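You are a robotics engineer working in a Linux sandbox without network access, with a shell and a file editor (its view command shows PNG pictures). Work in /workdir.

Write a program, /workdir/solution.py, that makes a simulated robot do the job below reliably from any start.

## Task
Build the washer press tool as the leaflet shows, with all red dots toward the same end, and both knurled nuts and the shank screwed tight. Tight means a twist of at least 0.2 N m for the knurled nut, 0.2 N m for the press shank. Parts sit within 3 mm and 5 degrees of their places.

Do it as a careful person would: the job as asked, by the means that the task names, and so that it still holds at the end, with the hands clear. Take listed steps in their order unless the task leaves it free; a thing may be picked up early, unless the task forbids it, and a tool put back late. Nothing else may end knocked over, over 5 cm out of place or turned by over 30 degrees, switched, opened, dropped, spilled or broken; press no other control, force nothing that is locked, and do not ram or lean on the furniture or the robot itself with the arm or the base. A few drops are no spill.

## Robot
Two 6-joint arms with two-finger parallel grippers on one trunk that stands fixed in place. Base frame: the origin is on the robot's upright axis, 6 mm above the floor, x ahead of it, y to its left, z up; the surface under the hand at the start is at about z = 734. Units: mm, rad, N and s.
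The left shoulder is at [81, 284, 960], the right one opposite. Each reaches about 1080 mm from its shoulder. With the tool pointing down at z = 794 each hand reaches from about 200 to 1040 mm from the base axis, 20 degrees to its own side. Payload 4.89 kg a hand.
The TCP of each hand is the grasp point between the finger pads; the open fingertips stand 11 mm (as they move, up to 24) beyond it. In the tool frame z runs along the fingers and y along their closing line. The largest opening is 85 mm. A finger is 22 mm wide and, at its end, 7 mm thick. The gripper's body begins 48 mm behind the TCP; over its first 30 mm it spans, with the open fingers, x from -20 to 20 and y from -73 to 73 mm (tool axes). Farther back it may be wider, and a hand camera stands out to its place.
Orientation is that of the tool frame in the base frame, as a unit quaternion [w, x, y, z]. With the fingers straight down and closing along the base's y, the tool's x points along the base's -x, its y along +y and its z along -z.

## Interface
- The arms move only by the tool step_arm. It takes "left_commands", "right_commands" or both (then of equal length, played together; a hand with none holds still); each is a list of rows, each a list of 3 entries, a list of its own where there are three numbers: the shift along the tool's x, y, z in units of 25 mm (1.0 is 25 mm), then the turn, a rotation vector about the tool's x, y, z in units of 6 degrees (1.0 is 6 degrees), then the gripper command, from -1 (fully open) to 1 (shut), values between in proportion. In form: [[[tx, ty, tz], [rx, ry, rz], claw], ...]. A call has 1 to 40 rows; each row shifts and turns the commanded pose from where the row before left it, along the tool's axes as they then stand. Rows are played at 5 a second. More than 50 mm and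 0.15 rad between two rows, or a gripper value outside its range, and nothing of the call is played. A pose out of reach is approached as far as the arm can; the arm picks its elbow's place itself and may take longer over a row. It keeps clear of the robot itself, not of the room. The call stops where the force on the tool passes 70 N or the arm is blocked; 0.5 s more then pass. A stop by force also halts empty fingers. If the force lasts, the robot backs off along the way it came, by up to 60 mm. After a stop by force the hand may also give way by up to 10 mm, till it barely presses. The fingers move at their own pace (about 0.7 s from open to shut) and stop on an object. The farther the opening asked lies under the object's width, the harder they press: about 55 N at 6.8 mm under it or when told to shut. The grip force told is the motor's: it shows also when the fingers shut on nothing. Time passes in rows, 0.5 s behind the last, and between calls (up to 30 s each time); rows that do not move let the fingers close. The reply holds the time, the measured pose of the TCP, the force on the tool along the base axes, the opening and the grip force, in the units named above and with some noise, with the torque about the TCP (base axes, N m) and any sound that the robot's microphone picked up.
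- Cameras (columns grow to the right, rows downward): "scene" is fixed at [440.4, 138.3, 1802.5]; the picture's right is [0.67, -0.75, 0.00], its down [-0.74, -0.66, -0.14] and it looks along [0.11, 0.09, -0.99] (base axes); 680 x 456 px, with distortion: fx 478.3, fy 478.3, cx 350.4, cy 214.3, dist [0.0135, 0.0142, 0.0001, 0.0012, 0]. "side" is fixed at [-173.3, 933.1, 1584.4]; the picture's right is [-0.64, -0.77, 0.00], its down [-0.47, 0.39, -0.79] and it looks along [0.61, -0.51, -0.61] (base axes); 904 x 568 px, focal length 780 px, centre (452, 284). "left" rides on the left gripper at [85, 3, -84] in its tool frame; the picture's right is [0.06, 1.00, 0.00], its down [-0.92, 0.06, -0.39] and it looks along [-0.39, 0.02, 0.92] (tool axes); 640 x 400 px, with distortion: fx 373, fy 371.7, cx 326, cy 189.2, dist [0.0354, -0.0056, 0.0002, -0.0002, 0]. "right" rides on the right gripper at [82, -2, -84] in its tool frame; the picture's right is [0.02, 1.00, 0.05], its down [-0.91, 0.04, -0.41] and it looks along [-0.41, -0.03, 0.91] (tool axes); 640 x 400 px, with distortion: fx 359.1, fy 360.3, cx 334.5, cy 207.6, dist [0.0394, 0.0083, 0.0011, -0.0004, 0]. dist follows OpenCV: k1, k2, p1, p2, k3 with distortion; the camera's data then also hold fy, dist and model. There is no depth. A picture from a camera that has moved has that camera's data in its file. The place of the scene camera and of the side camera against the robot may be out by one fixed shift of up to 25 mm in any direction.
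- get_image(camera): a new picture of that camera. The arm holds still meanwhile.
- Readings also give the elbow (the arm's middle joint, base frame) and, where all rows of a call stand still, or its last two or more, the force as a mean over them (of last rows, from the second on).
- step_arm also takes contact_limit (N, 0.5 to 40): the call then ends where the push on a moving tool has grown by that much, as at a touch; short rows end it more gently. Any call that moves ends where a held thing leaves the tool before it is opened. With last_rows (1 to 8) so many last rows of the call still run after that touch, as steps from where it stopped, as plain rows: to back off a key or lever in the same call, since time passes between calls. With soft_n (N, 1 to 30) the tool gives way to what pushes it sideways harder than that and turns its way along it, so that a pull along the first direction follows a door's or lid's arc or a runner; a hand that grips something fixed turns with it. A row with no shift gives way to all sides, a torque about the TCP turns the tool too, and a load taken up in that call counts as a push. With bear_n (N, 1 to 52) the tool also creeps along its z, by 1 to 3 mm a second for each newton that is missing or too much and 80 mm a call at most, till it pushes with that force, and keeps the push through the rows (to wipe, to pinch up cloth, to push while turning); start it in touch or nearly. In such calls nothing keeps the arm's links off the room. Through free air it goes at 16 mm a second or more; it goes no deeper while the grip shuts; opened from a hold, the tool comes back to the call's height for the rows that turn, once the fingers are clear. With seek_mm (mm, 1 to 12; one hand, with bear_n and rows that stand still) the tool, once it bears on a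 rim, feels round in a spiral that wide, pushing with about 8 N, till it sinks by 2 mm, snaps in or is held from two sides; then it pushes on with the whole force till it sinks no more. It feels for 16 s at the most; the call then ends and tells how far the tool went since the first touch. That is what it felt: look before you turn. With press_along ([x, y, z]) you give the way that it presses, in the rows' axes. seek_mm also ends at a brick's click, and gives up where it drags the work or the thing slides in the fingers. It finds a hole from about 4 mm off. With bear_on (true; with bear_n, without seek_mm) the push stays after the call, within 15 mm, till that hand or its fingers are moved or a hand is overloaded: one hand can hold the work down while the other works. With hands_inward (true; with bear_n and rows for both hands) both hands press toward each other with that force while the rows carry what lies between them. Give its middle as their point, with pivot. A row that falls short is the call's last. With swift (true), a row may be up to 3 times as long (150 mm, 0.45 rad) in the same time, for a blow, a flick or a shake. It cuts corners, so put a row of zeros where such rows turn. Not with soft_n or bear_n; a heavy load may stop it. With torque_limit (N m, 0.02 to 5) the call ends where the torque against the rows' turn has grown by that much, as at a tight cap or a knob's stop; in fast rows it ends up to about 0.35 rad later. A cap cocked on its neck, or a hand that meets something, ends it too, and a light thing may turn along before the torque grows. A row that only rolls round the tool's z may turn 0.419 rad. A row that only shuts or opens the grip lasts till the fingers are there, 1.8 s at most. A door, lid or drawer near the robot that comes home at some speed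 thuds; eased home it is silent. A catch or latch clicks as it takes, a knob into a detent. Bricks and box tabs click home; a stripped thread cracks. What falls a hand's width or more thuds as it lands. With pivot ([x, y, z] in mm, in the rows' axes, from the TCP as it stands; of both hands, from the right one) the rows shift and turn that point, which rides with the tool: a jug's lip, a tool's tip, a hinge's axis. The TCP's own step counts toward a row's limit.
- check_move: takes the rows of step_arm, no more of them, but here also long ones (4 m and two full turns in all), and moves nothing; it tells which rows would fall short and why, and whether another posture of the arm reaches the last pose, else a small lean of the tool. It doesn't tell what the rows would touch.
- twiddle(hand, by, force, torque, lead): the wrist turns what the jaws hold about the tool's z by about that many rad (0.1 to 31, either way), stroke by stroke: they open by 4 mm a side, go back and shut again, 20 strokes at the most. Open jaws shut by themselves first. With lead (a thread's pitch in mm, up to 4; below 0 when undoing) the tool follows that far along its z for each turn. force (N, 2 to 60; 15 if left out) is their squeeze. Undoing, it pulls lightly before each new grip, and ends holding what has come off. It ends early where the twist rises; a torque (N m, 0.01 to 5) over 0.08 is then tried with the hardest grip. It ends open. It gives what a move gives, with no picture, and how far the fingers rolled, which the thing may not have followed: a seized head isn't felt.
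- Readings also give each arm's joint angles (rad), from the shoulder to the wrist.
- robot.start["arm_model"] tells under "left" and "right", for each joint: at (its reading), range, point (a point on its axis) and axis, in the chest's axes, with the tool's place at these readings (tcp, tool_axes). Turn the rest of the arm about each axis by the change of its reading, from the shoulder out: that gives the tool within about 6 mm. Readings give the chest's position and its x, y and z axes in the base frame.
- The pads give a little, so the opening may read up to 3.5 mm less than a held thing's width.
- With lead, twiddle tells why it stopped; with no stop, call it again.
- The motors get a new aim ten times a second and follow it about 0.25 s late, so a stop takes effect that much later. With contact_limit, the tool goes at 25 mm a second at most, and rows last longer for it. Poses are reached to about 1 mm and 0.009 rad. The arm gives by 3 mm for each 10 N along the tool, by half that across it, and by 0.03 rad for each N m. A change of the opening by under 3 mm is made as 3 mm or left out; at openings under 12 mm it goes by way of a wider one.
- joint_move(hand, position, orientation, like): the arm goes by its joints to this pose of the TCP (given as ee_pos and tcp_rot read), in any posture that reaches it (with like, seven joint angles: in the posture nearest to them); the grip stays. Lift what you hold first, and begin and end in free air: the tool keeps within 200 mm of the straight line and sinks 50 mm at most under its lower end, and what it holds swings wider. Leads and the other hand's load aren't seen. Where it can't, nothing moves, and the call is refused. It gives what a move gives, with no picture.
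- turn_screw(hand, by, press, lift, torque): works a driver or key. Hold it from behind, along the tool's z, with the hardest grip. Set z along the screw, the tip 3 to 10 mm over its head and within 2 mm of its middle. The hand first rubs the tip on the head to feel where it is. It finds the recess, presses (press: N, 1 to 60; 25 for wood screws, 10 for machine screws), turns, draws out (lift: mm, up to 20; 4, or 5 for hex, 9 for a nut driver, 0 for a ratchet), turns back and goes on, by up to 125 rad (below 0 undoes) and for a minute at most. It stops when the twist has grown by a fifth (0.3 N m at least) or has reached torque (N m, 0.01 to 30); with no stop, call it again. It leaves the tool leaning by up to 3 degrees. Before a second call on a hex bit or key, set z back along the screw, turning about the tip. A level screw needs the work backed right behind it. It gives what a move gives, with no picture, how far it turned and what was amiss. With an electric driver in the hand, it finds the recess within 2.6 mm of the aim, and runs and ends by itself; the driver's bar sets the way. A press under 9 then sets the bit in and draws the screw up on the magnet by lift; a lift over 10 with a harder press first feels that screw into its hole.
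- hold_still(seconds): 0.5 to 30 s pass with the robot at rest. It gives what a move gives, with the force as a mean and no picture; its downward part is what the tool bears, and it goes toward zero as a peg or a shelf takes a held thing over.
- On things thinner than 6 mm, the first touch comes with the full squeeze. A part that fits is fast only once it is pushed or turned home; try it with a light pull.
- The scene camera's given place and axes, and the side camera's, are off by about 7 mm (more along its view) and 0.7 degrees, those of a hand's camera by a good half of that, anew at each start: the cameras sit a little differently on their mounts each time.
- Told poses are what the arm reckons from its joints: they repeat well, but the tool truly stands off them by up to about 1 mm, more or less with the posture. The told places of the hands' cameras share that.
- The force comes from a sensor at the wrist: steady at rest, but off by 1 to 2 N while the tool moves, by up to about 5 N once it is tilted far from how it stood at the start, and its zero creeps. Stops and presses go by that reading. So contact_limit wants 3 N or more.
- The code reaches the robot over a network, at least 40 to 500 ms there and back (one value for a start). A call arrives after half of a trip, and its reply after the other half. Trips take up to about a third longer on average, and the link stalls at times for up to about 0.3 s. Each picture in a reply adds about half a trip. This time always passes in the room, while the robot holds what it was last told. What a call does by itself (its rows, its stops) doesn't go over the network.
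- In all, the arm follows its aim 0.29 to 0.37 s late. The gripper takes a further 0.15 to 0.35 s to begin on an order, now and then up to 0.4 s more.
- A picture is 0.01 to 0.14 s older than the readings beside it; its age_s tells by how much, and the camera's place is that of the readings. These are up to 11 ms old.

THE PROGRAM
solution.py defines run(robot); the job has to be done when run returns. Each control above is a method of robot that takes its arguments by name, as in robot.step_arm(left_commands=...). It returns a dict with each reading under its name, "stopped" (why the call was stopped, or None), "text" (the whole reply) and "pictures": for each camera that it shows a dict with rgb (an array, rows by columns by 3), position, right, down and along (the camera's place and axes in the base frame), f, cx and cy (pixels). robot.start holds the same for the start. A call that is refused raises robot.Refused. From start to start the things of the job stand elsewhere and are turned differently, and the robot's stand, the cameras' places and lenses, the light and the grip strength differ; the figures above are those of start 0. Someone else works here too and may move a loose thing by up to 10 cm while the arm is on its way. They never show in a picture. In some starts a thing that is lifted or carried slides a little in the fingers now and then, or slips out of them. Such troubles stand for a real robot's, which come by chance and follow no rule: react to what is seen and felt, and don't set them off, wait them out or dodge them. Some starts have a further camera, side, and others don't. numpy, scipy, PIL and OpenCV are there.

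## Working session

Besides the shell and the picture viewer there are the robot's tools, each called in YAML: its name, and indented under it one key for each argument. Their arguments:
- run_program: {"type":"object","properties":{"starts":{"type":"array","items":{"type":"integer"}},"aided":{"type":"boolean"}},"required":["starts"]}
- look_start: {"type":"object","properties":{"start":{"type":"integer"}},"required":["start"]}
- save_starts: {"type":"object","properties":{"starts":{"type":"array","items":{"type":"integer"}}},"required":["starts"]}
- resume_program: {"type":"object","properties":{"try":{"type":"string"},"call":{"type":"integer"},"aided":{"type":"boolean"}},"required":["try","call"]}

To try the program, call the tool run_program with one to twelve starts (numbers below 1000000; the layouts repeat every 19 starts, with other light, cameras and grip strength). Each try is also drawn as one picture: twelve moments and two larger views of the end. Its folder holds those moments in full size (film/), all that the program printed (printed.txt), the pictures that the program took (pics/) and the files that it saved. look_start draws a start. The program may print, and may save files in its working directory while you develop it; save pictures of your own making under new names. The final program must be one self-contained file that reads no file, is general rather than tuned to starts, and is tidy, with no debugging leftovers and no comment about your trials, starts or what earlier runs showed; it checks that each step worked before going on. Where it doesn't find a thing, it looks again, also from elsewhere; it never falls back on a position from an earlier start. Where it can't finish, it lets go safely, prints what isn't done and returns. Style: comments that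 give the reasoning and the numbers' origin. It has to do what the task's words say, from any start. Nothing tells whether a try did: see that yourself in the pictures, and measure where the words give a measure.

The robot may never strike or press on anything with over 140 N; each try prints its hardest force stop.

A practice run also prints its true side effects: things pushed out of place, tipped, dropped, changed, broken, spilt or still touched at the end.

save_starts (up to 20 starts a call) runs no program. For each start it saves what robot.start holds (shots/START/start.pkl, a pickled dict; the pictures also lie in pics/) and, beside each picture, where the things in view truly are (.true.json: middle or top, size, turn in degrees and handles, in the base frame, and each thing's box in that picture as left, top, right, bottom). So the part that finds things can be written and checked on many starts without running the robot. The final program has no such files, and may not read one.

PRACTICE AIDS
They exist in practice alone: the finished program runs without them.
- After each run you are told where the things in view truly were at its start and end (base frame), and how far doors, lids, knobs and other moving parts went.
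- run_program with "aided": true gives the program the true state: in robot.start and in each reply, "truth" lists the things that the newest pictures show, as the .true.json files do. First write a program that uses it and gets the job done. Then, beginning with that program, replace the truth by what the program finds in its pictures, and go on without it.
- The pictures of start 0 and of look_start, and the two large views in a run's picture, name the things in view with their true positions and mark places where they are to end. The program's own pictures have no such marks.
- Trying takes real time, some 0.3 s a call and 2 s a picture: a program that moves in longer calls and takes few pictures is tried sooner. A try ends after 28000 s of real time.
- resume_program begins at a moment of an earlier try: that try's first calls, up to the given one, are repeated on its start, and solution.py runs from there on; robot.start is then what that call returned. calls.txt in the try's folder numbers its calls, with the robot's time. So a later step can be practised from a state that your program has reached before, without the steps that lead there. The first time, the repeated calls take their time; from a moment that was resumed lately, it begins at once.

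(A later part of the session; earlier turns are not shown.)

View /workdir/dev/side0.jpg

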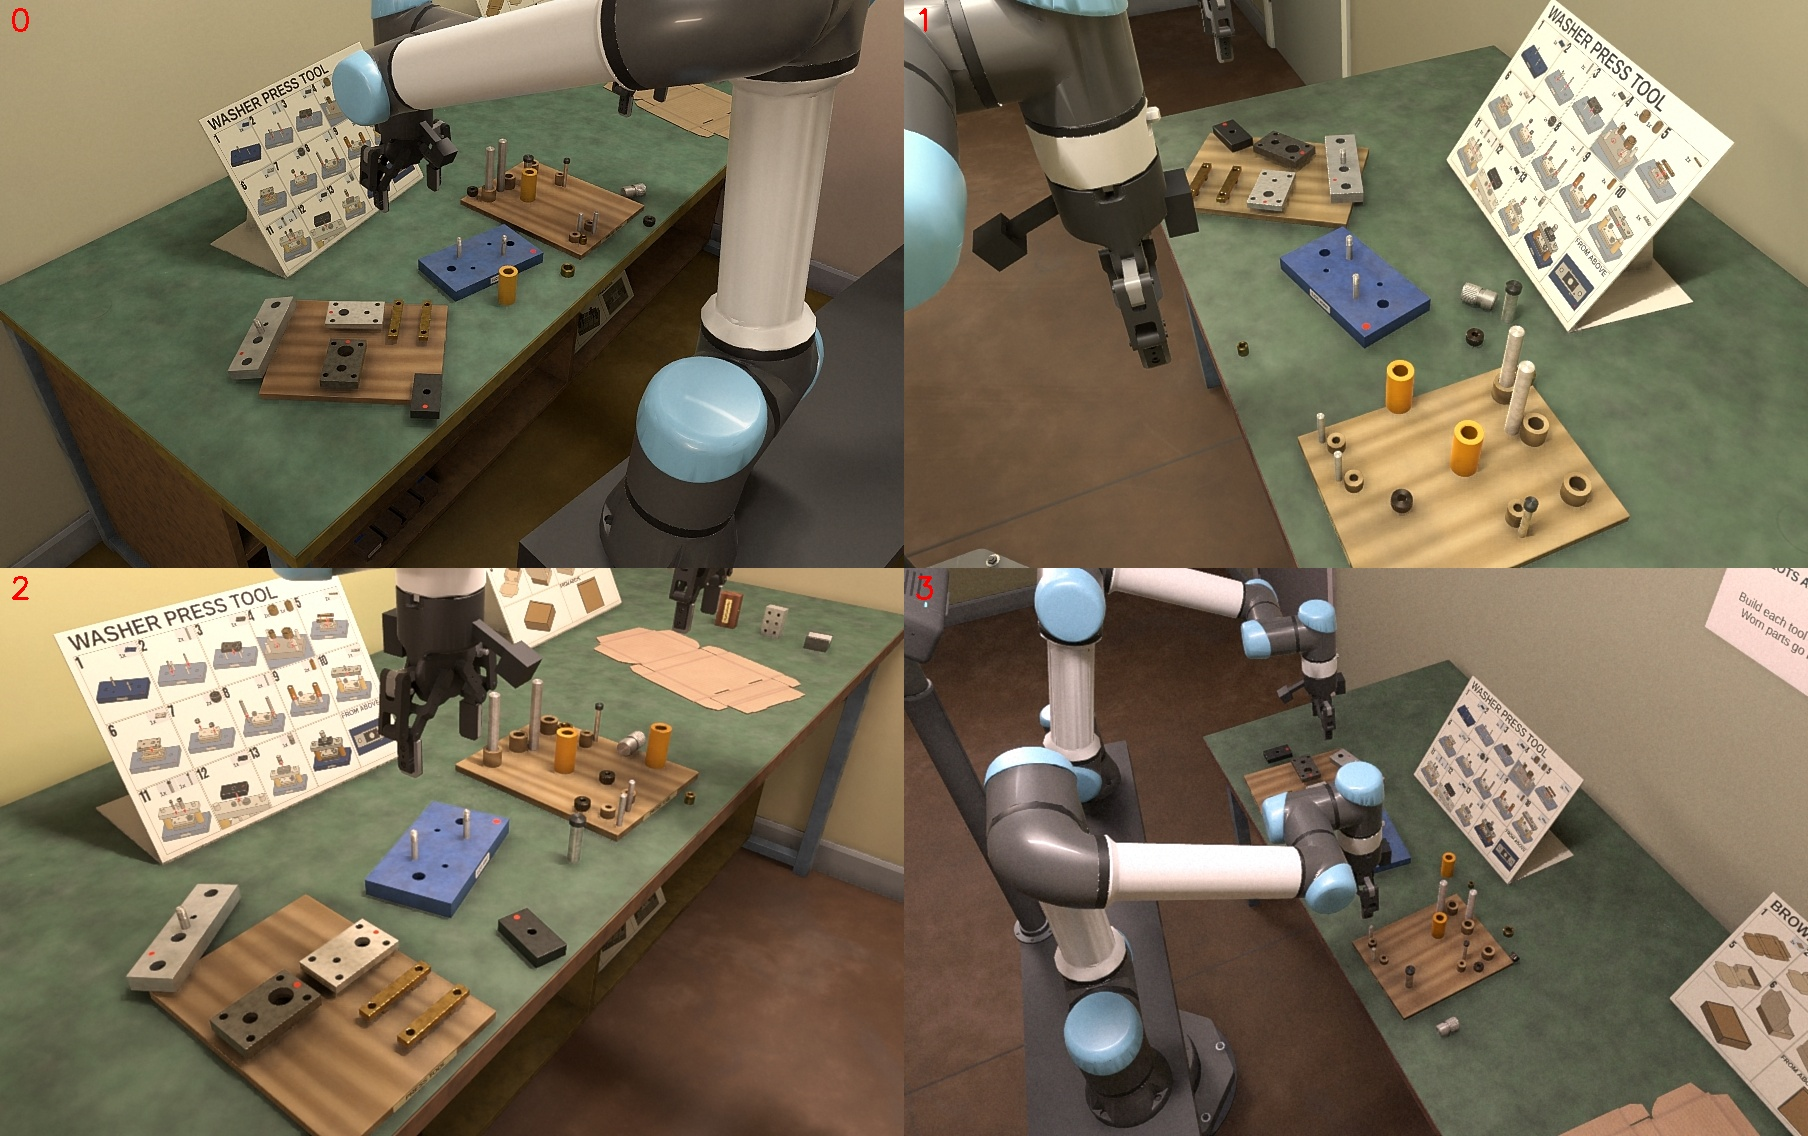

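View /workdir/dev/side1.jpg

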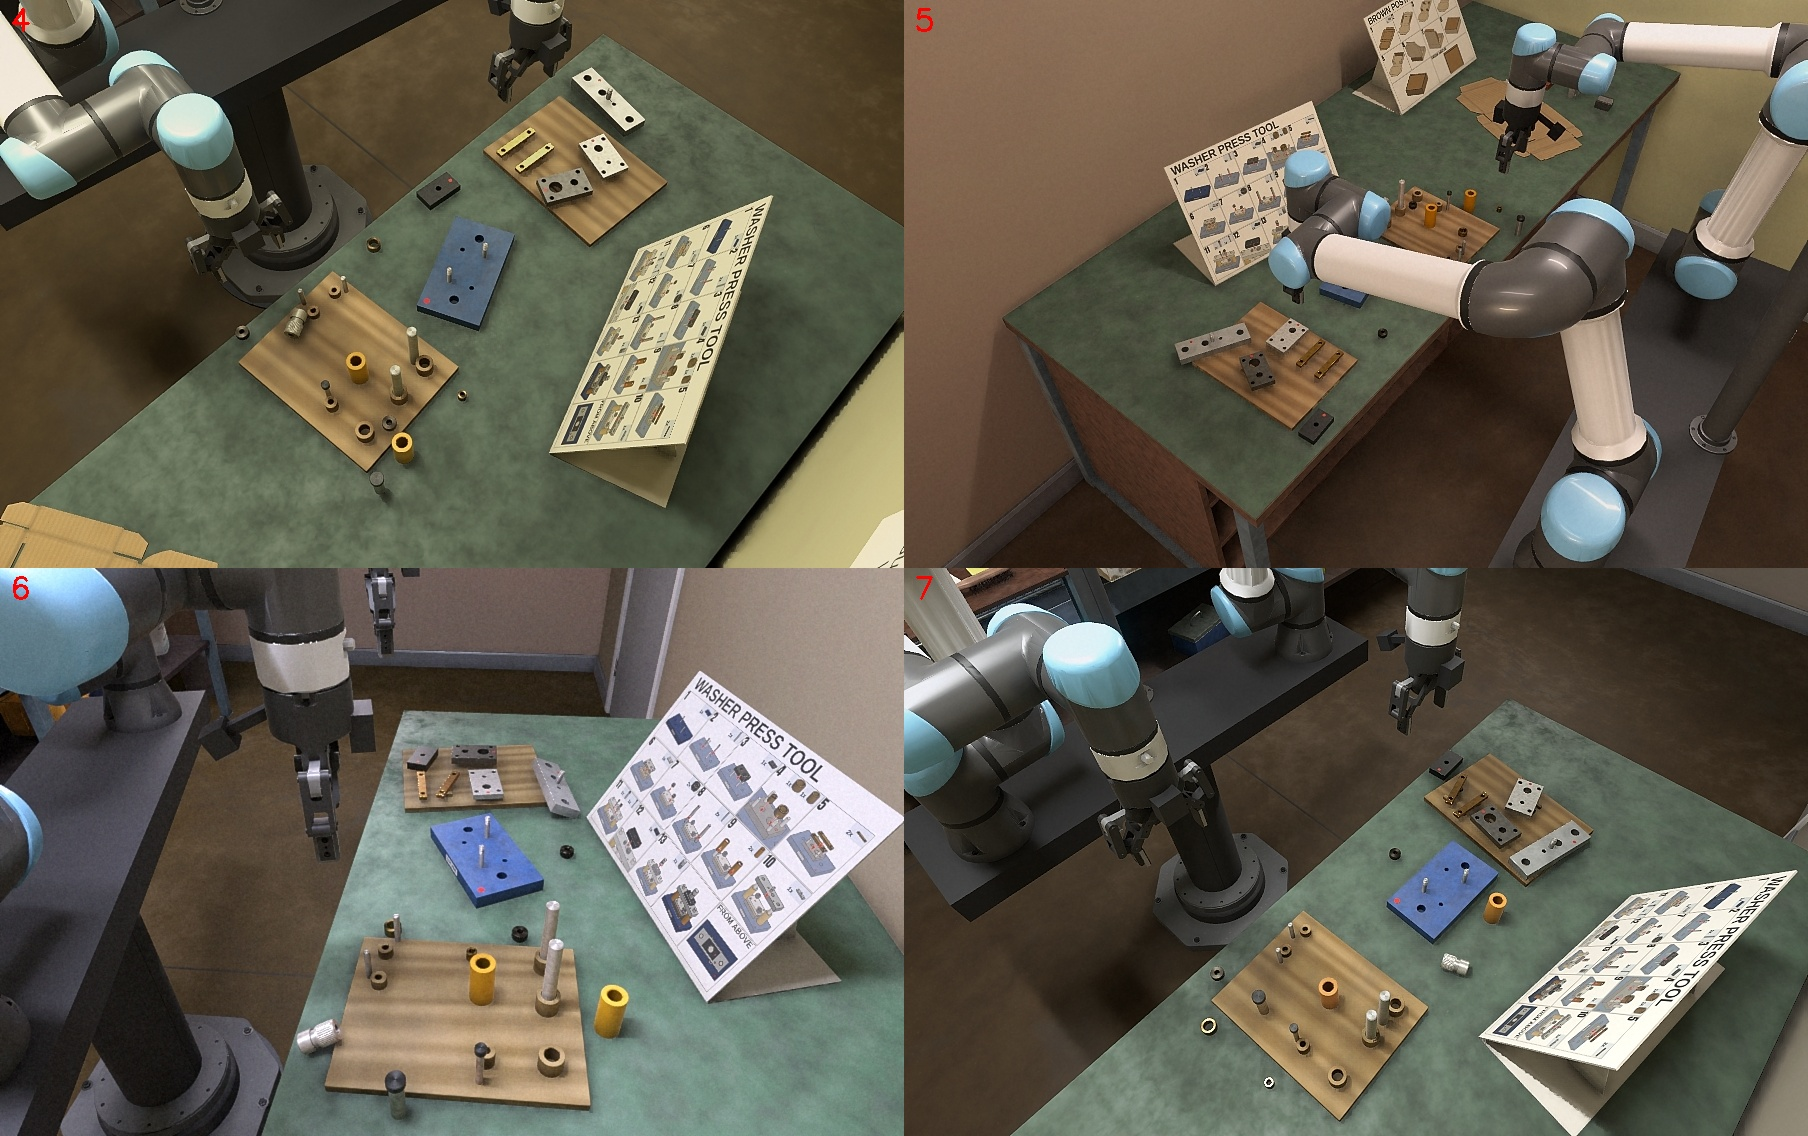

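View /workdir/dev/side2.jpg

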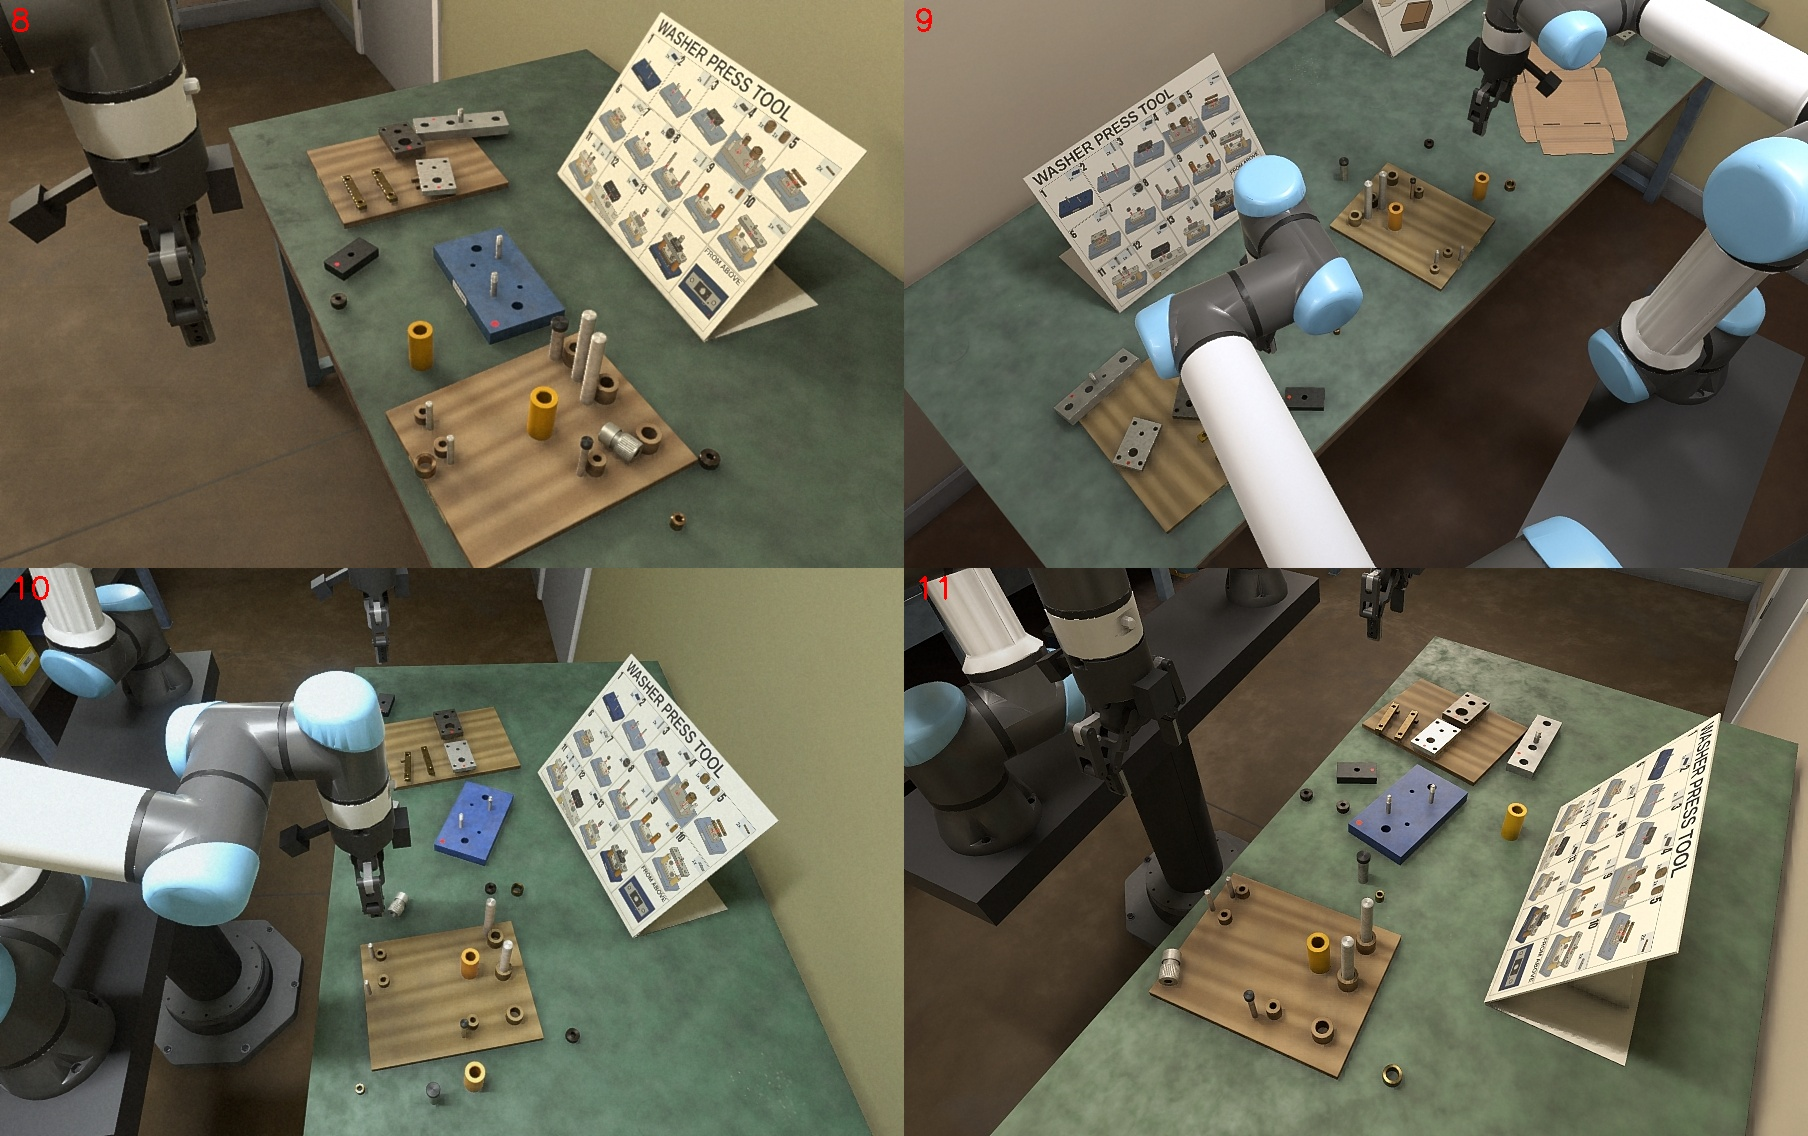

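View /workdir/dev/side3.jpg

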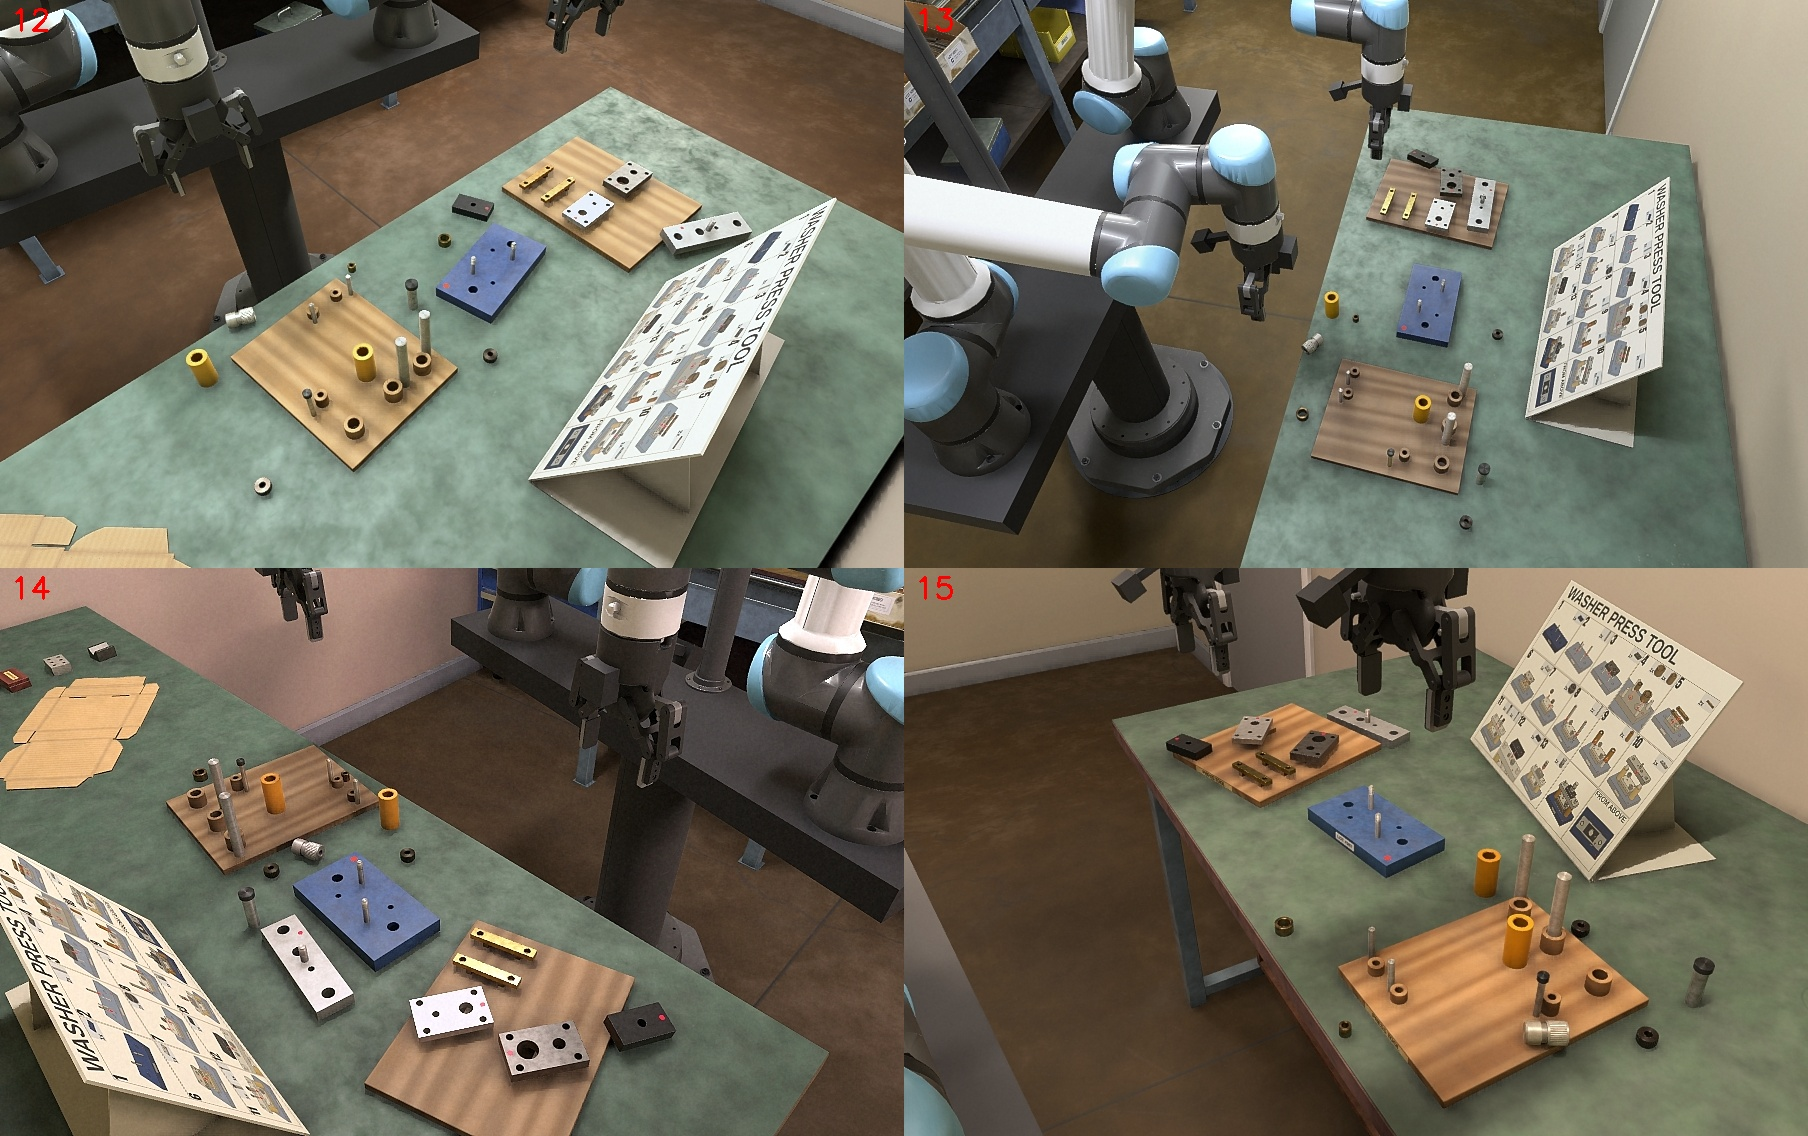

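View /workdir/dev/side4.jpg

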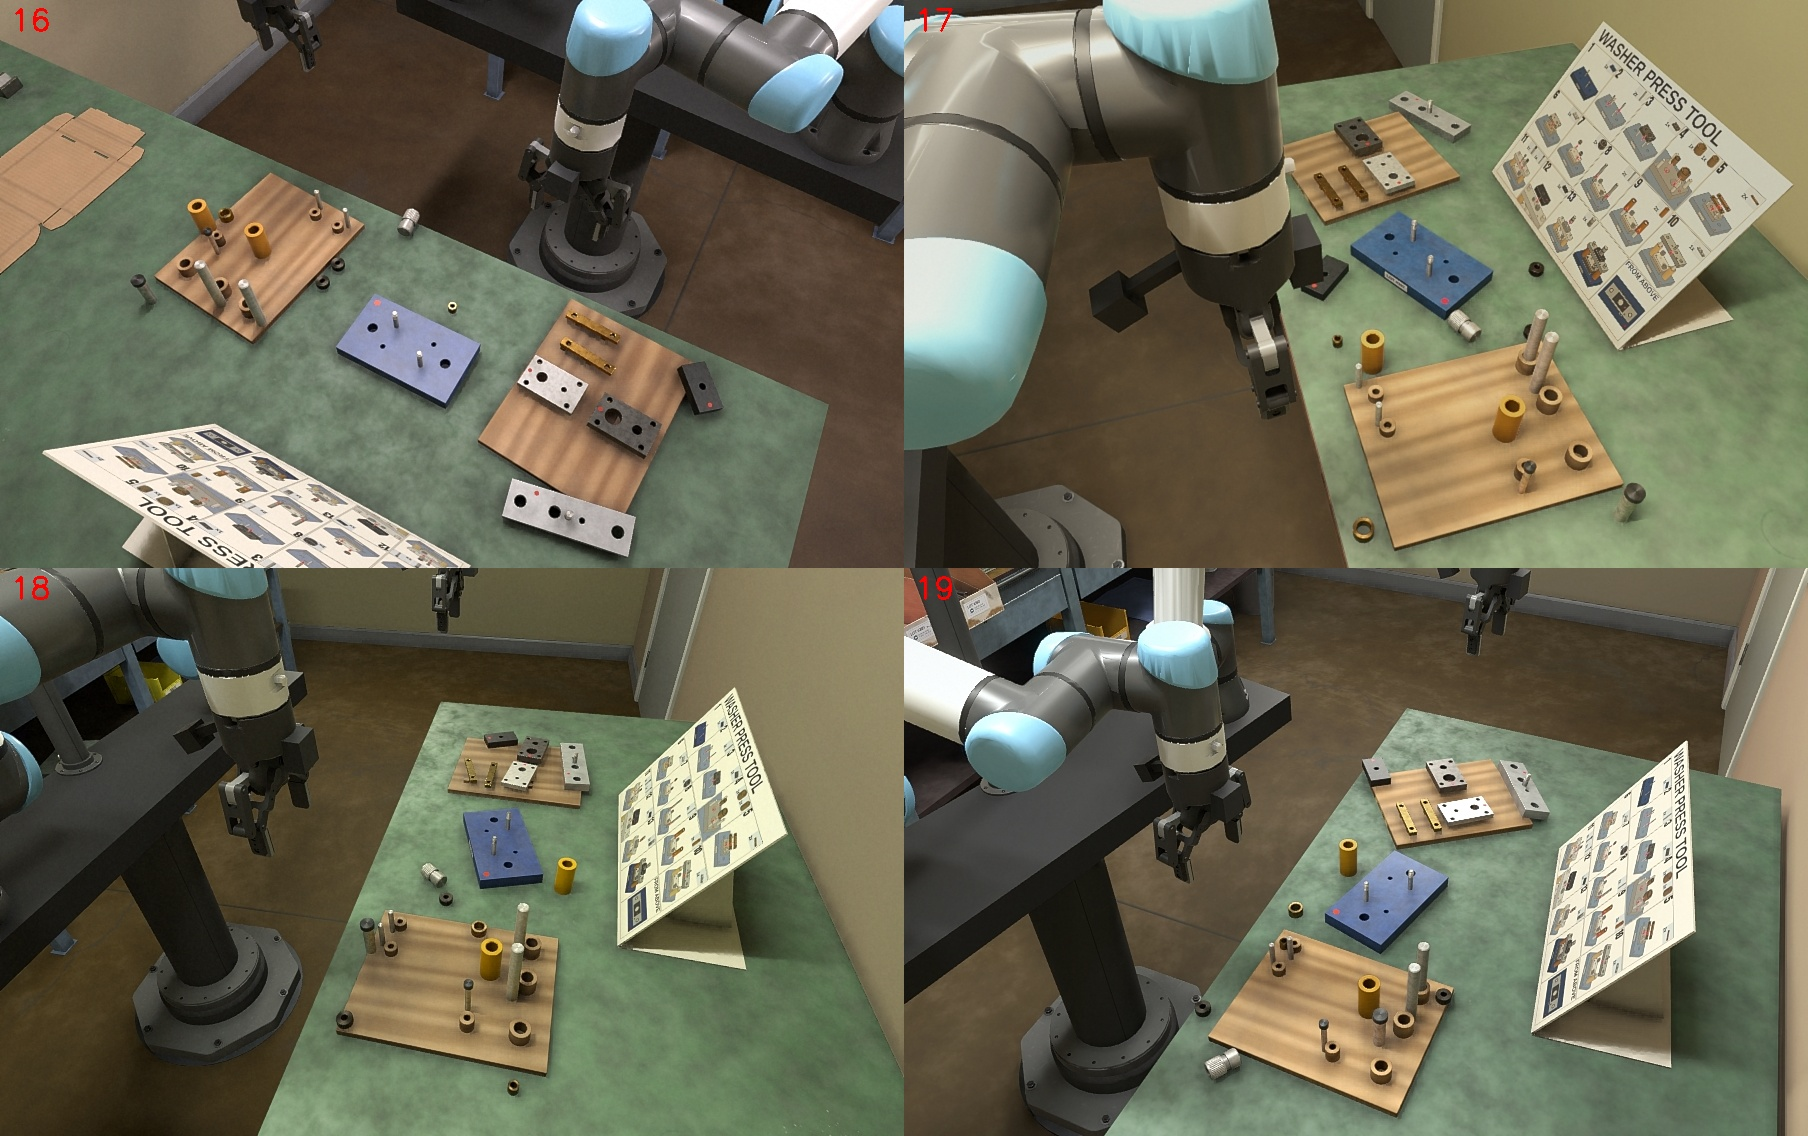

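```bash
cd /workdir; cat > dev/base0.py <<'EOF'
import numpy as np, cv2, pickle, time
from scipy.spatial.transform import Rotation as Rot
def qR(q): return Rot.from_quat([q[1],q[2],q[3],q[0]]).as_matrix()
def Rq(R):
    q=Rot.from_matrix(R).as_quat(); return [q[3],q[0],q[1],q[2]]
def Rz(a): return Rot.from_rotvec([0,0,a]).as_matrix()
def Ry(a): return Rot.from_rotvec([0,a,0]).as_matrix()
def Rx(a): return Rot.from_rotvec([a,0,0]).as_matrix()
DOWN=np.diag([-1.,1,-1])
class Bot:
    def __init__(s,robot):
        s.r=robot; s.last=robot.start; s.claw={'left':-1,'right':-1}
    def pose(s,h): return np.array(s.last[h+'_ee_pos']),qR(s.last[h+'_tcp_rot'])
    def move(s,h,p,R,step=45,**kw):
        p0,R0=s.pose(h); p=np.array(p,float)
        rv=Rot.from_matrix(R0.T@R).as_rotvec()
        n=int(max(1,np.ceil(np.linalg.norm(p-p0)/step),np.ceil(np.linalg.norm(rv)/0.14)))
        rows=[];Rc=R0
        for i in range(n):
            rows.append([(Rc.T@(p-p0)/n/25).tolist(),(rv/n/np.radians(6)).tolist(),s.claw[h]]); Rc=Rc@Rot.from_rotvec(rv/n).as_matrix()
        s.last=s.r.step_arm(**{h+'_commands':rows},**kw); return s.last
    def shot(s,c):
        r=s.r.get_image(camera=c); return r
EOF
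python3 - <<'EOF'
import pickle,numpy as np
d=pickle.load(open('/workdir/shots/0/start.pkl','rb'))
def ray(p,u,v): return np.array(p['along'])+np.array(p['right'])*(u-p['cx'])/p['f']+np.array(p['down'])*(v-p['cy'])/p['f']
p=d['pictures']['scene']
for u,v in [(370,60),(535,133)]:
    r=ray(p,u,v); print(p['position']+r*(734-p['position'][2])/r[2])
p=d['pictures']['side']
r=ray(p,288,277); print(p['position']+r*(734-p['position'][2])/r[2])
for z in (950,1000,1050):
  r=ray(p,198,121); print(p['position']+r*(z-p['position'][2])/r[2])
EOF
```

```text
[859.4671273  451.03288068 734.        ]
[980.00783536  48.27555477 734.        ]
[872.29893642 444.74022715 734.        ]
[1119.2805859   454.62553715  950.        ]
[1017.40632787  492.33632395 1000.        ]
[ 915.53206984  530.04711074 1050.        ]
```

```bash
cd /workdir; cat dev/base0.py > solution.py; cat >> solution.py <<'EOF'
def run(robot):
    b=Bot(robot)
    print(robot.start.keys()); print([m for m in dir(robot) if not m.startswith('_')])
    cam={'left':np.array([85,3,-84.]),'right':np.array([82,-2,-84.])}
    n=np.array([-0.83,-0.24,0.5]); c=np.array([995,270,867.]); u=np.array([-0.277,0.96,0]); v=np.cross(u,n)
    if v[2]<0: v=-v
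    R=Rz(np.radians(16))@Ry(np.radians(-37))@DOWN
    def snap(h):
        t=time.time(); r=b.shot(h); print('pic',time.time()-t, r.keys())
    r=b.move('left',c+n*330-R@cam['left'],R); print(r['text'], r['pictures'].keys()); snap('left')
    for dv in (65,-10,-70):
        for du in (110,0,-110):
            r=b.move('left',c+n*170+u*du+v*dv-R@cam['left'],R); print(r['stopped'],r['left_ee_pos']); snap('left')
    def look(h,p,d,yaw=0,tilt=0):
        R=Rz(np.radians(yaw))@Ry(np.radians(tilt))@DOWN
        al=R@np.array([-0.39,0,0.92])
        r=b.move(h,np.array(p)-al*d-R@cam[h],R); print(r['stopped'],r[h+'_ee_pos'],r['time']); snap(h)
    b.move('left',[700,300,1000],DOWN)
    look('left',[648,178,760],240,0,23)
    look('left',[648,178,760],220,0,-20)
    look('left',[590,385,760],180,0,23)
    look('left',[590,385,760],180,45,-35)
    look('left',[569,524,760],180,0,23)
    look('left',[569,524,760],180,0,-20)
    look('left',[653,446,760],180,0,23)
    look('left',[712,583,760],220,40,23)
    look('left',[712,583,760],200,40,-20)
    look('left',[442,466,760],180,0,0)
    b.move('left',[500,500,1000],DOWN)
    look('right',[575,-10,760],190,0,0)
    look('right',[575,-10,760],190,0,-30)
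    look('right',[532,75,740],170,0,0)
    look('right',[590,-200,740],180,0,0)
    look('right',[590,-200,740],180,-60,-25)
    b.move('right',[600,-200,950],DOWN)
    look('right',[590,-200,740],180,80,-25)
    b.move('right',[700,-100,950],DOWN)
    look('right',[770,-60,790],230,0,0)
    look('right',[770,-60,790],230,0,-30)
    b.move('right',[500,-400,1000],DOWN)
    snap('scene')
EOF
```

```text
(no output)
```

run_program:
  starts: [0]
  aided: true

```text
start 0: the program ran to its end; ended at 94 s after 62 calls; force stops 0; side effects: none; picture: runs/002_start0/film.png
truly, at the start (base frame, mm): press tool bolster middle [648.0, 178.0, 765.0], turned -94.0 degrees; die plate middle [569.0, 524.0, 762.0], turned -43.0 degrees; stripper plate middle [653.0, 446.0, 760.0], turned 50.0 degrees; punch plate middle [712.0, 583.0, 763.0], turned 131.0 degrees; backing plate middle [442.0, 466.0, 754.0], turned 137.0 degrees; locating dowel middle [592.0, -17.0, 770.0], turned -148.0 degrees; small die ring middle [569.0, -4.0, 753.0], turned 141.0 degrees; strip guide middle [604.0, 401.0, 759.0], turned -43.0 degrees; guide pillar middle [795.0, 27.0, 803.0], turned 144.0 degrees; urethane spring middle [547.0, 209.0, 765.0], turned 67.0 degrees; small punch middle [732.0, -125.0, 778.0], turned 85.0 degrees; locating dowel middle [578.0, -43.0, 770.0], turned 171.0 degrees; large die ring middle [532.0, 75.0, 741.0], turned -24.0 degrees; strip guide middle [571.0, 366.0, 759.0], turned -43.0 degrees; guide pillar middle [804.0, -13.0, 803.0], turned -23.0 degrees; urethane spring middle [746.0, -34.0, 777.0], turned -145.0 degrees
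truly, at the end (base frame, mm): press tool bolster middle [648.0, 178.0, 765.0], turned -94.0 degrees; die plate middle [569.0, 524.0, 762.0], turned -43.0 degrees; stripper plate middle [653.0, 446.0, 760.0], turned 50.0 degrees; punch plate middle [712.0, 583.0, 763.0], turned 131.0 degrees; backing plate middle [442.0, 466.0, 754.0], turned 137.0 degrees; locating dowel middle [592.0, -17.0, 770.0], turned -148.0 degrees; small die ring middle [569.0, -4.0, 753.0], turned 141.0 degrees; strip guide middle [604.0, 401.0, 759.0], turned -43.0 degrees; guide pillar middle [795.0, 27.0, 803.0], turned 144.0 degrees; urethane spring middle [547.0, 209.0, 765.0], turned 67.0 degrees; small punch middle [732.0, -125.0, 778.0], turned 85.0 degrees; locating dowel middle [578.0, -43.0, 770.0], turned 171.0 degrees; large die ring middle [532.0, 75.0, 741.0], turned -24.0 degrees; strip guide middle [571.0, 366.0, 759.0], turned -43.0 degrees; guide pillar middle [804.0, -13.0, 803.0], turned -23.0 degrees; urethane spring middle [746.0, -34.0, 777.0], turned -145.0 degrees
None [905.4, 355.9, 875.6]
pic 0.5806450843811035 dict_keys(['stopped', 'text', 'taken', 'truth', 'pictures'])
None [934.9, 250.5, 875.1]
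pic 0.5519568920135498 dict_keys(['stopped', 'text', 'taken', 'truth', 'pictures'])
None [965.4, 143.8, 875.5]
pic 0.60923171043396 dict_keys(['stopped', 'text', 'taken', 'truth', 'pictures'])
None [693.0, 175.2, 888.9] 31.7
pic 0.7597830295562744 dict_keys(['stopped', 'text', 'taken', 'truth', 'pictures'])
None [606.7, 175.8, 871.2] 34.6
pic 0.5921642780303955 dict_keys(['stopped', 'text', 'taken', 'truth', 'pictures'])
None [635.0, 381.9, 830.6] 37.4
pic 0.7582619190216064 dict_keys(['stopped', 'text', 'taken', 'truth', 'pictures'])
None [568.6, 358.2, 835.1] 41.0
pic 0.7077066898345947 dict_keys(['stopped', 'text', 'taken', 'truth', 'pictures'])
None [614.3, 521.1, 829.4] 44.7
pic 0.8127529621124268 dict_keys(['stopped', 'text', 'taken', 'truth', 'pictures'])
None [555.3, 520.8, 841.5] 47.7
pic 0.5923984050750732 dict_keys(['stopped', 'text', 'taken', 'truth', 'pictures'])
None [698.1, 443.0, 828.1] 50.8
pic 0.782829999923706 dict_keys(['stopped', 'text', 'taken', 'truth', 'pictures'])
None [749.1, 610.1, 869.6] 53.5
pic 0.6356298923492432 dict_keys(['stopped', 'text', 'taken', 'truth', 'pictures'])
None [692.4, 562.7, 856.3] 56.3
pic 0.7380743026733398 dict_keys(['stopped', 'text', 'taken', 'truth', 'pictures'])
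None [457.3, 464.0, 841.3] 59.2
pic 0.6161370277404785 dict_keys(['stopped', 'text', 'taken', 'truth', 'pictures'])
None [582.6, -8.1, 851.0] 63.7
pic 0.5963776111602783 dict_keys(['stopped', 'text', 'taken', 'truth', 'pictures'])
None [536.8, -8.2, 842.7] 66.1
pic 0.6406619548797607 dict_keys(['stopped', 'text', 'taken', 'truth', 'pictures'])
None [547.5, 77.2, 811.8] 68.6
pic 0.7616281509399414 dict_keys(['stopped', 'text', 'taken', 'truth', 'pictures'])
None [602.3, -198.8, 820.5] 71.6
pic 0.5277719497680664 dict_keys(['stopped', 'text', 'taken', 'truth', 'pictures'])
None [580.0, -177.2, 818.6] 75.0
pic 0.7018013000488281 dict_keys(['stopped', 'text', 'taken', 'truth', 'pictures'])
None [584.0, -223.0, 818.4] 81.7
pic 0.773644208908081 dict_keys(['stopped', 'text', 'taken', 'truth', 'pictures'])
None [762.8, -56.8, 917.3] 87.0
pic 0.721515417098999 dict_keys(['stopped', 'text', 'taken', 'truth', 'pictures'])
None [699.7, -58.9, 896.5] 89.4
pic 0.5890383720397949 dict_keys(['stopped', 'text', 'taken', 'truth', 'pictures'])
pic 0.8081231117248535 dict_keys(['stopped', 'text', 'taken', 'truth', 'pictures'])
```

```bash
cd /workdir; ls runs/002_start0 runs/002_start0/pics | tr '\n' ' '; head -30 runs/002_start0/printed.txt | cut -c1-400; head -5 runs/002_start0/calls.txt | cut -c1-300
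cat > dev/mont.py <<'EOF'
import sys,cv2,numpy as np,glob,os
# usage: mont.py out cols scale rot files...
out,cols,sc,rot=sys.argv[1],int(sys.argv[2]),float(sys.argv[3]),int(sys.argv[4]); ims=[]
for f in sys.argv[5:]:
    im=cv2.imread(f)
    if rot: im=im[::-1,::-1].copy()
    im=cv2.resize(im,None,fx=sc,fy=sc,interpolation=cv2.INTER_CUBIC if sc>1 else cv2.INTER_AREA)
    if ims: im=cv2.resize(im,ims[0].shape[1::-1])
    cv2.putText(im,os.path.basename(f)[:-4],(5,15),0,.5,(0,0,255),1); ims.append(im)
while len(ims)%cols: ims.append(ims[0]*0)
cv2.imwrite(out,np.vstack([np.hstack(ims[i:i+cols]) for i in range(0,len(ims),cols)]))
EOF
f=($(ls runs/002_start0/pics/*.png | grep -v 000_)); python3 dev/mont.py dev/a.jpg 3 1 1 ${f[@]:1:9}
```

```text
runs/002_start0: calls.txt film film.png pics printed.txt solution.py  runs/002_start0/pics: 000_left.json 000_left.png 000_right.json 000_right.png 000_scene.json 000_scene.png 000_side.json 000_side.png 002_left.json 002_left.png 005_left.json 005_left.png 007_left.json 007_left.png 009_left.json 009_left.png 012_left.json 012_left.png 014_left.json 014_left.png 017_left.json 017_left.png 019_left.json 019_left.png 022_left.json 022_left.png 024_left.json 024_left.png 029_left.json 029_left.png 031_left.json 031_left.png 034_left.json 034_left.png 036_left.json 036_left.png 039_left.json 039_left.png 041_left.json 041_left.png 044_left.json 044_left.png 046_left.json 046_left.png 049_left.json 049_left.png 051_left.json 051_left.png 055_right.json 055_right.png 057_right.json 057_right.png 060_right.json 060_right.png 062_right.json 062_right.png 065_right.json 065_right.png 069_right.json 069_right.png 073_right.json 073_right.png 075_right.json 075_right.png 078_scene.json 078_scene.png dict_keys(['stopped', 'text', 'time', 'left_ee_pos',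 'left_tcp_rot', 'left_ft_force', 'left_ft_torque', 'left_grip_width', 'left_grasp_force', 'left_joint angles', 'left_elbow', 'right_ee_pos', 'right_tcp_rot', 'right_ft_force', 'right_ft_torque', 'right_grip_width', 'right_grasp_force', 'right_joint angles', 'right_elbow', 'chest position', 'chest axes', 'truth', 'pictures', 'arm_model'])
['Refused', 'start']
time: 2.3
left_ee_pos: [835.3, 221.2, 1016.1]
left_tcp_rot: [0.314, -0.132, 0.939, 0.044]
left_ft_force: [-1.0, 0.4, -0.2]
left_ft_torque: [-0.04, -0.13, -0.05]
left_grip_width: 85.3
left_grasp_force: 0.0
left_joint angles: [0.161, 0.565, 0.0, 1.442, 2.604, 1.831, 0.361]
left_elbow: [283.9, 376.1, 1319.1]
right_ee_pos: [552.6, -94.7, 1005.5]
right_tcp_rot: [0.0, 0.0, 1.0, 0.001]
right_ft_force: [0.0, 0.5, -0.1]
right_ft_torque: [-0.06, -0.02, -0.02]
right_grip_width: 85.3
right_grasp_force: 0.0
right_joint angles: [0.354, 0.246, 0.0, 1.649, 1.895, 1.569, 0.354]
right_elbow: [154.0, -377.8, 1372.0]
left joints allow a turn about the tool's z of: [3.316, -2.618]
chest position: [0.1, 0.0, 959.7]
chest axes: [[1.0, -0.0001, 0.0], [0.0001, 1.0, 0.0], [0.0, 0.0, 1.0]] dict_keys([])
pic 0.7042126655578613 dict_keys(['stopped', 'text', 'taken', 'truth', 'pictures'])
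None [969.5, 374.4, 992.0]
pic 0.6928665637969971 dict_keys(['stopped', 'text', 'taken', 'truth', 'pictures'])
None [999.6, 267.1, 992.0]
pic 0.5650098323822021 dict_keys(['stopped', 'text', 'taken', 'truth', 'pictures'])
None [1030.4, 161.6, 992.7]
pic 0.5259034633636475 dict_keys(['stopped', 'text', 'taken', 'truth', 'pictures'])
None [934.0, 364.8, 926.6]
1 2.3 s step_arm
2 2.8 s get_image
3 5.0 s step_arm
4 5.4 s get_image
5 7.5 s step_arm
```

View /workdir/dev/a.jpg

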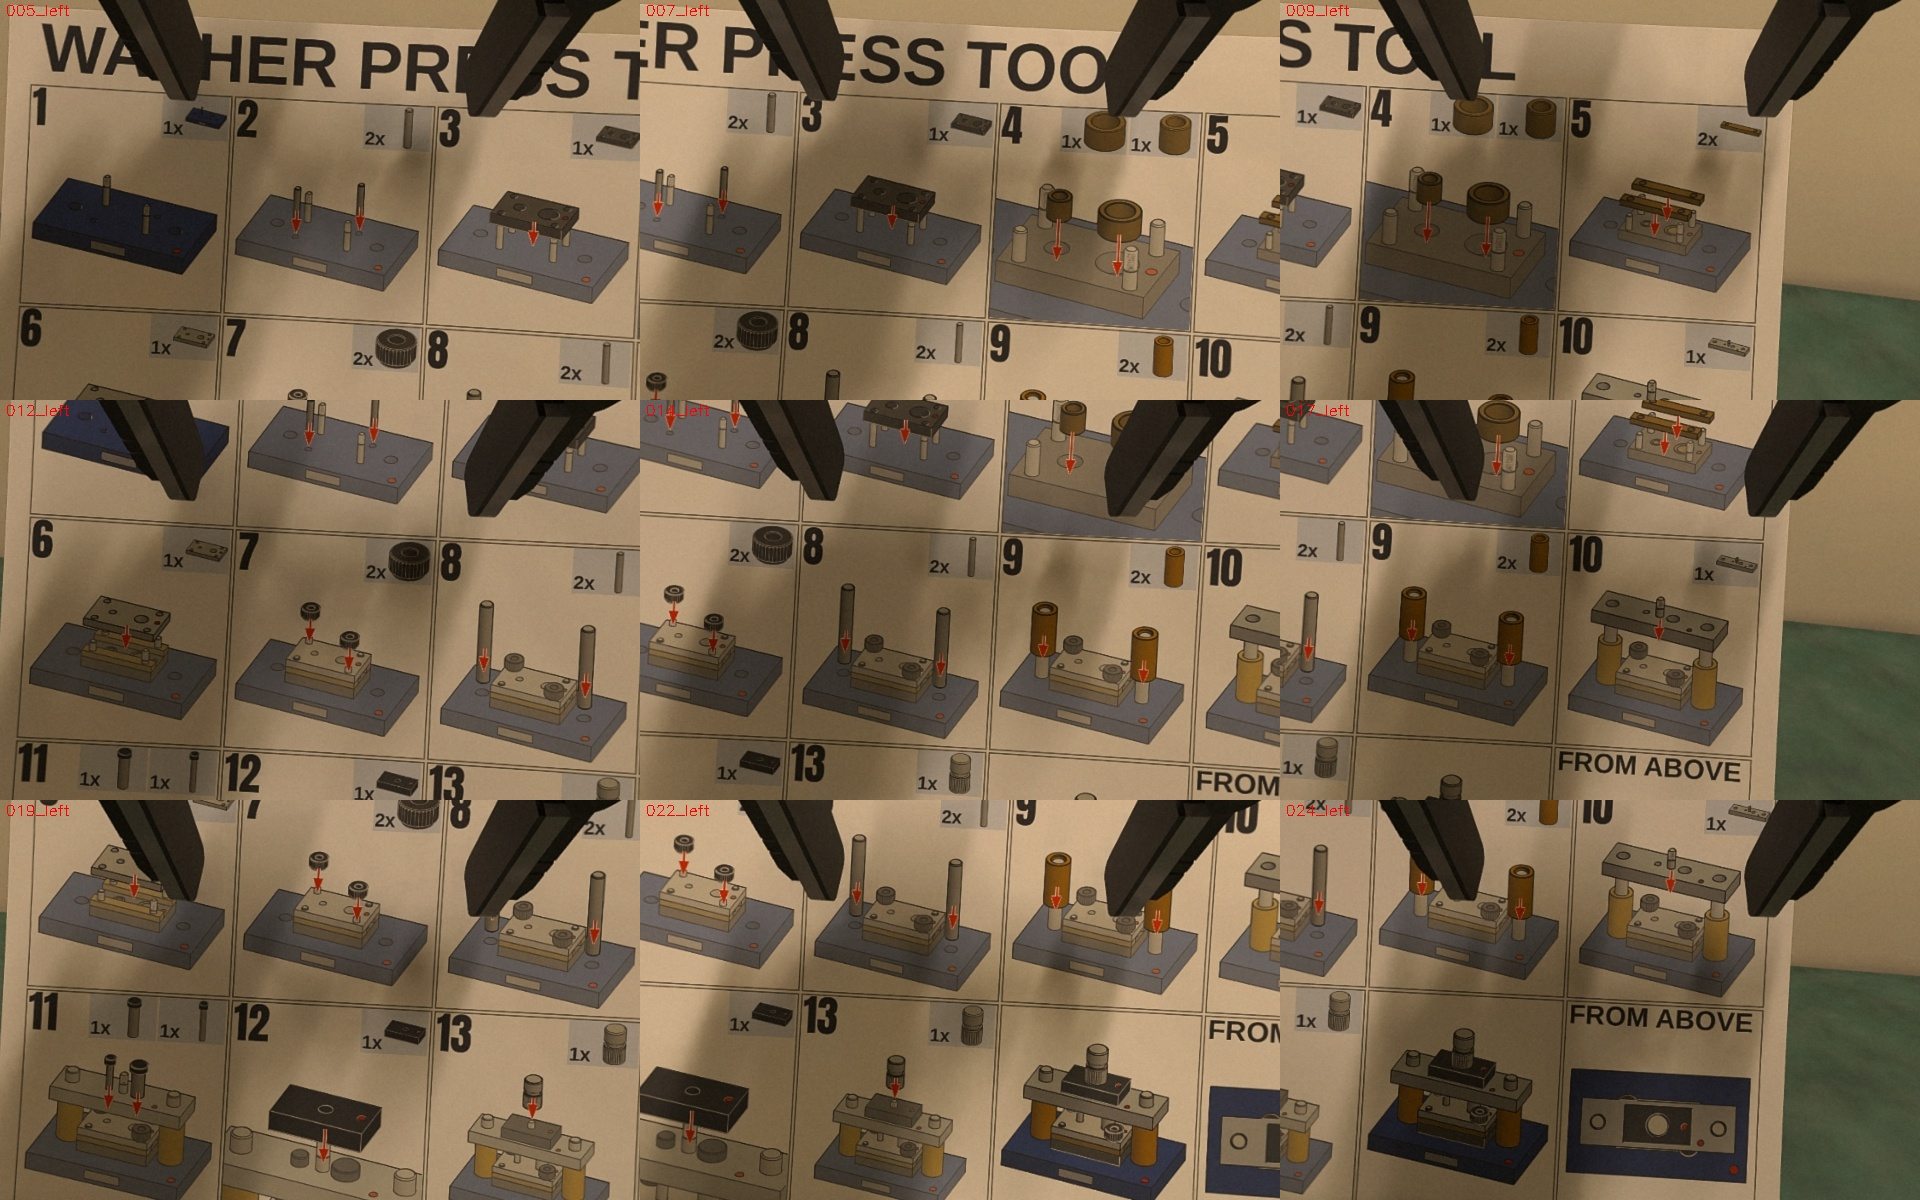

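```bash
cd /workdir; f=($(ls runs/002_start0/pics/*.png | grep -v 000_)); python3 dev/mont.py dev/a.jpg 3 1 1 ${f[@]:10:9};  python3 dev/mont.py dev/b.jpg 3 1 1 ${f[@]:19:9}
```

```text
(no output)
```

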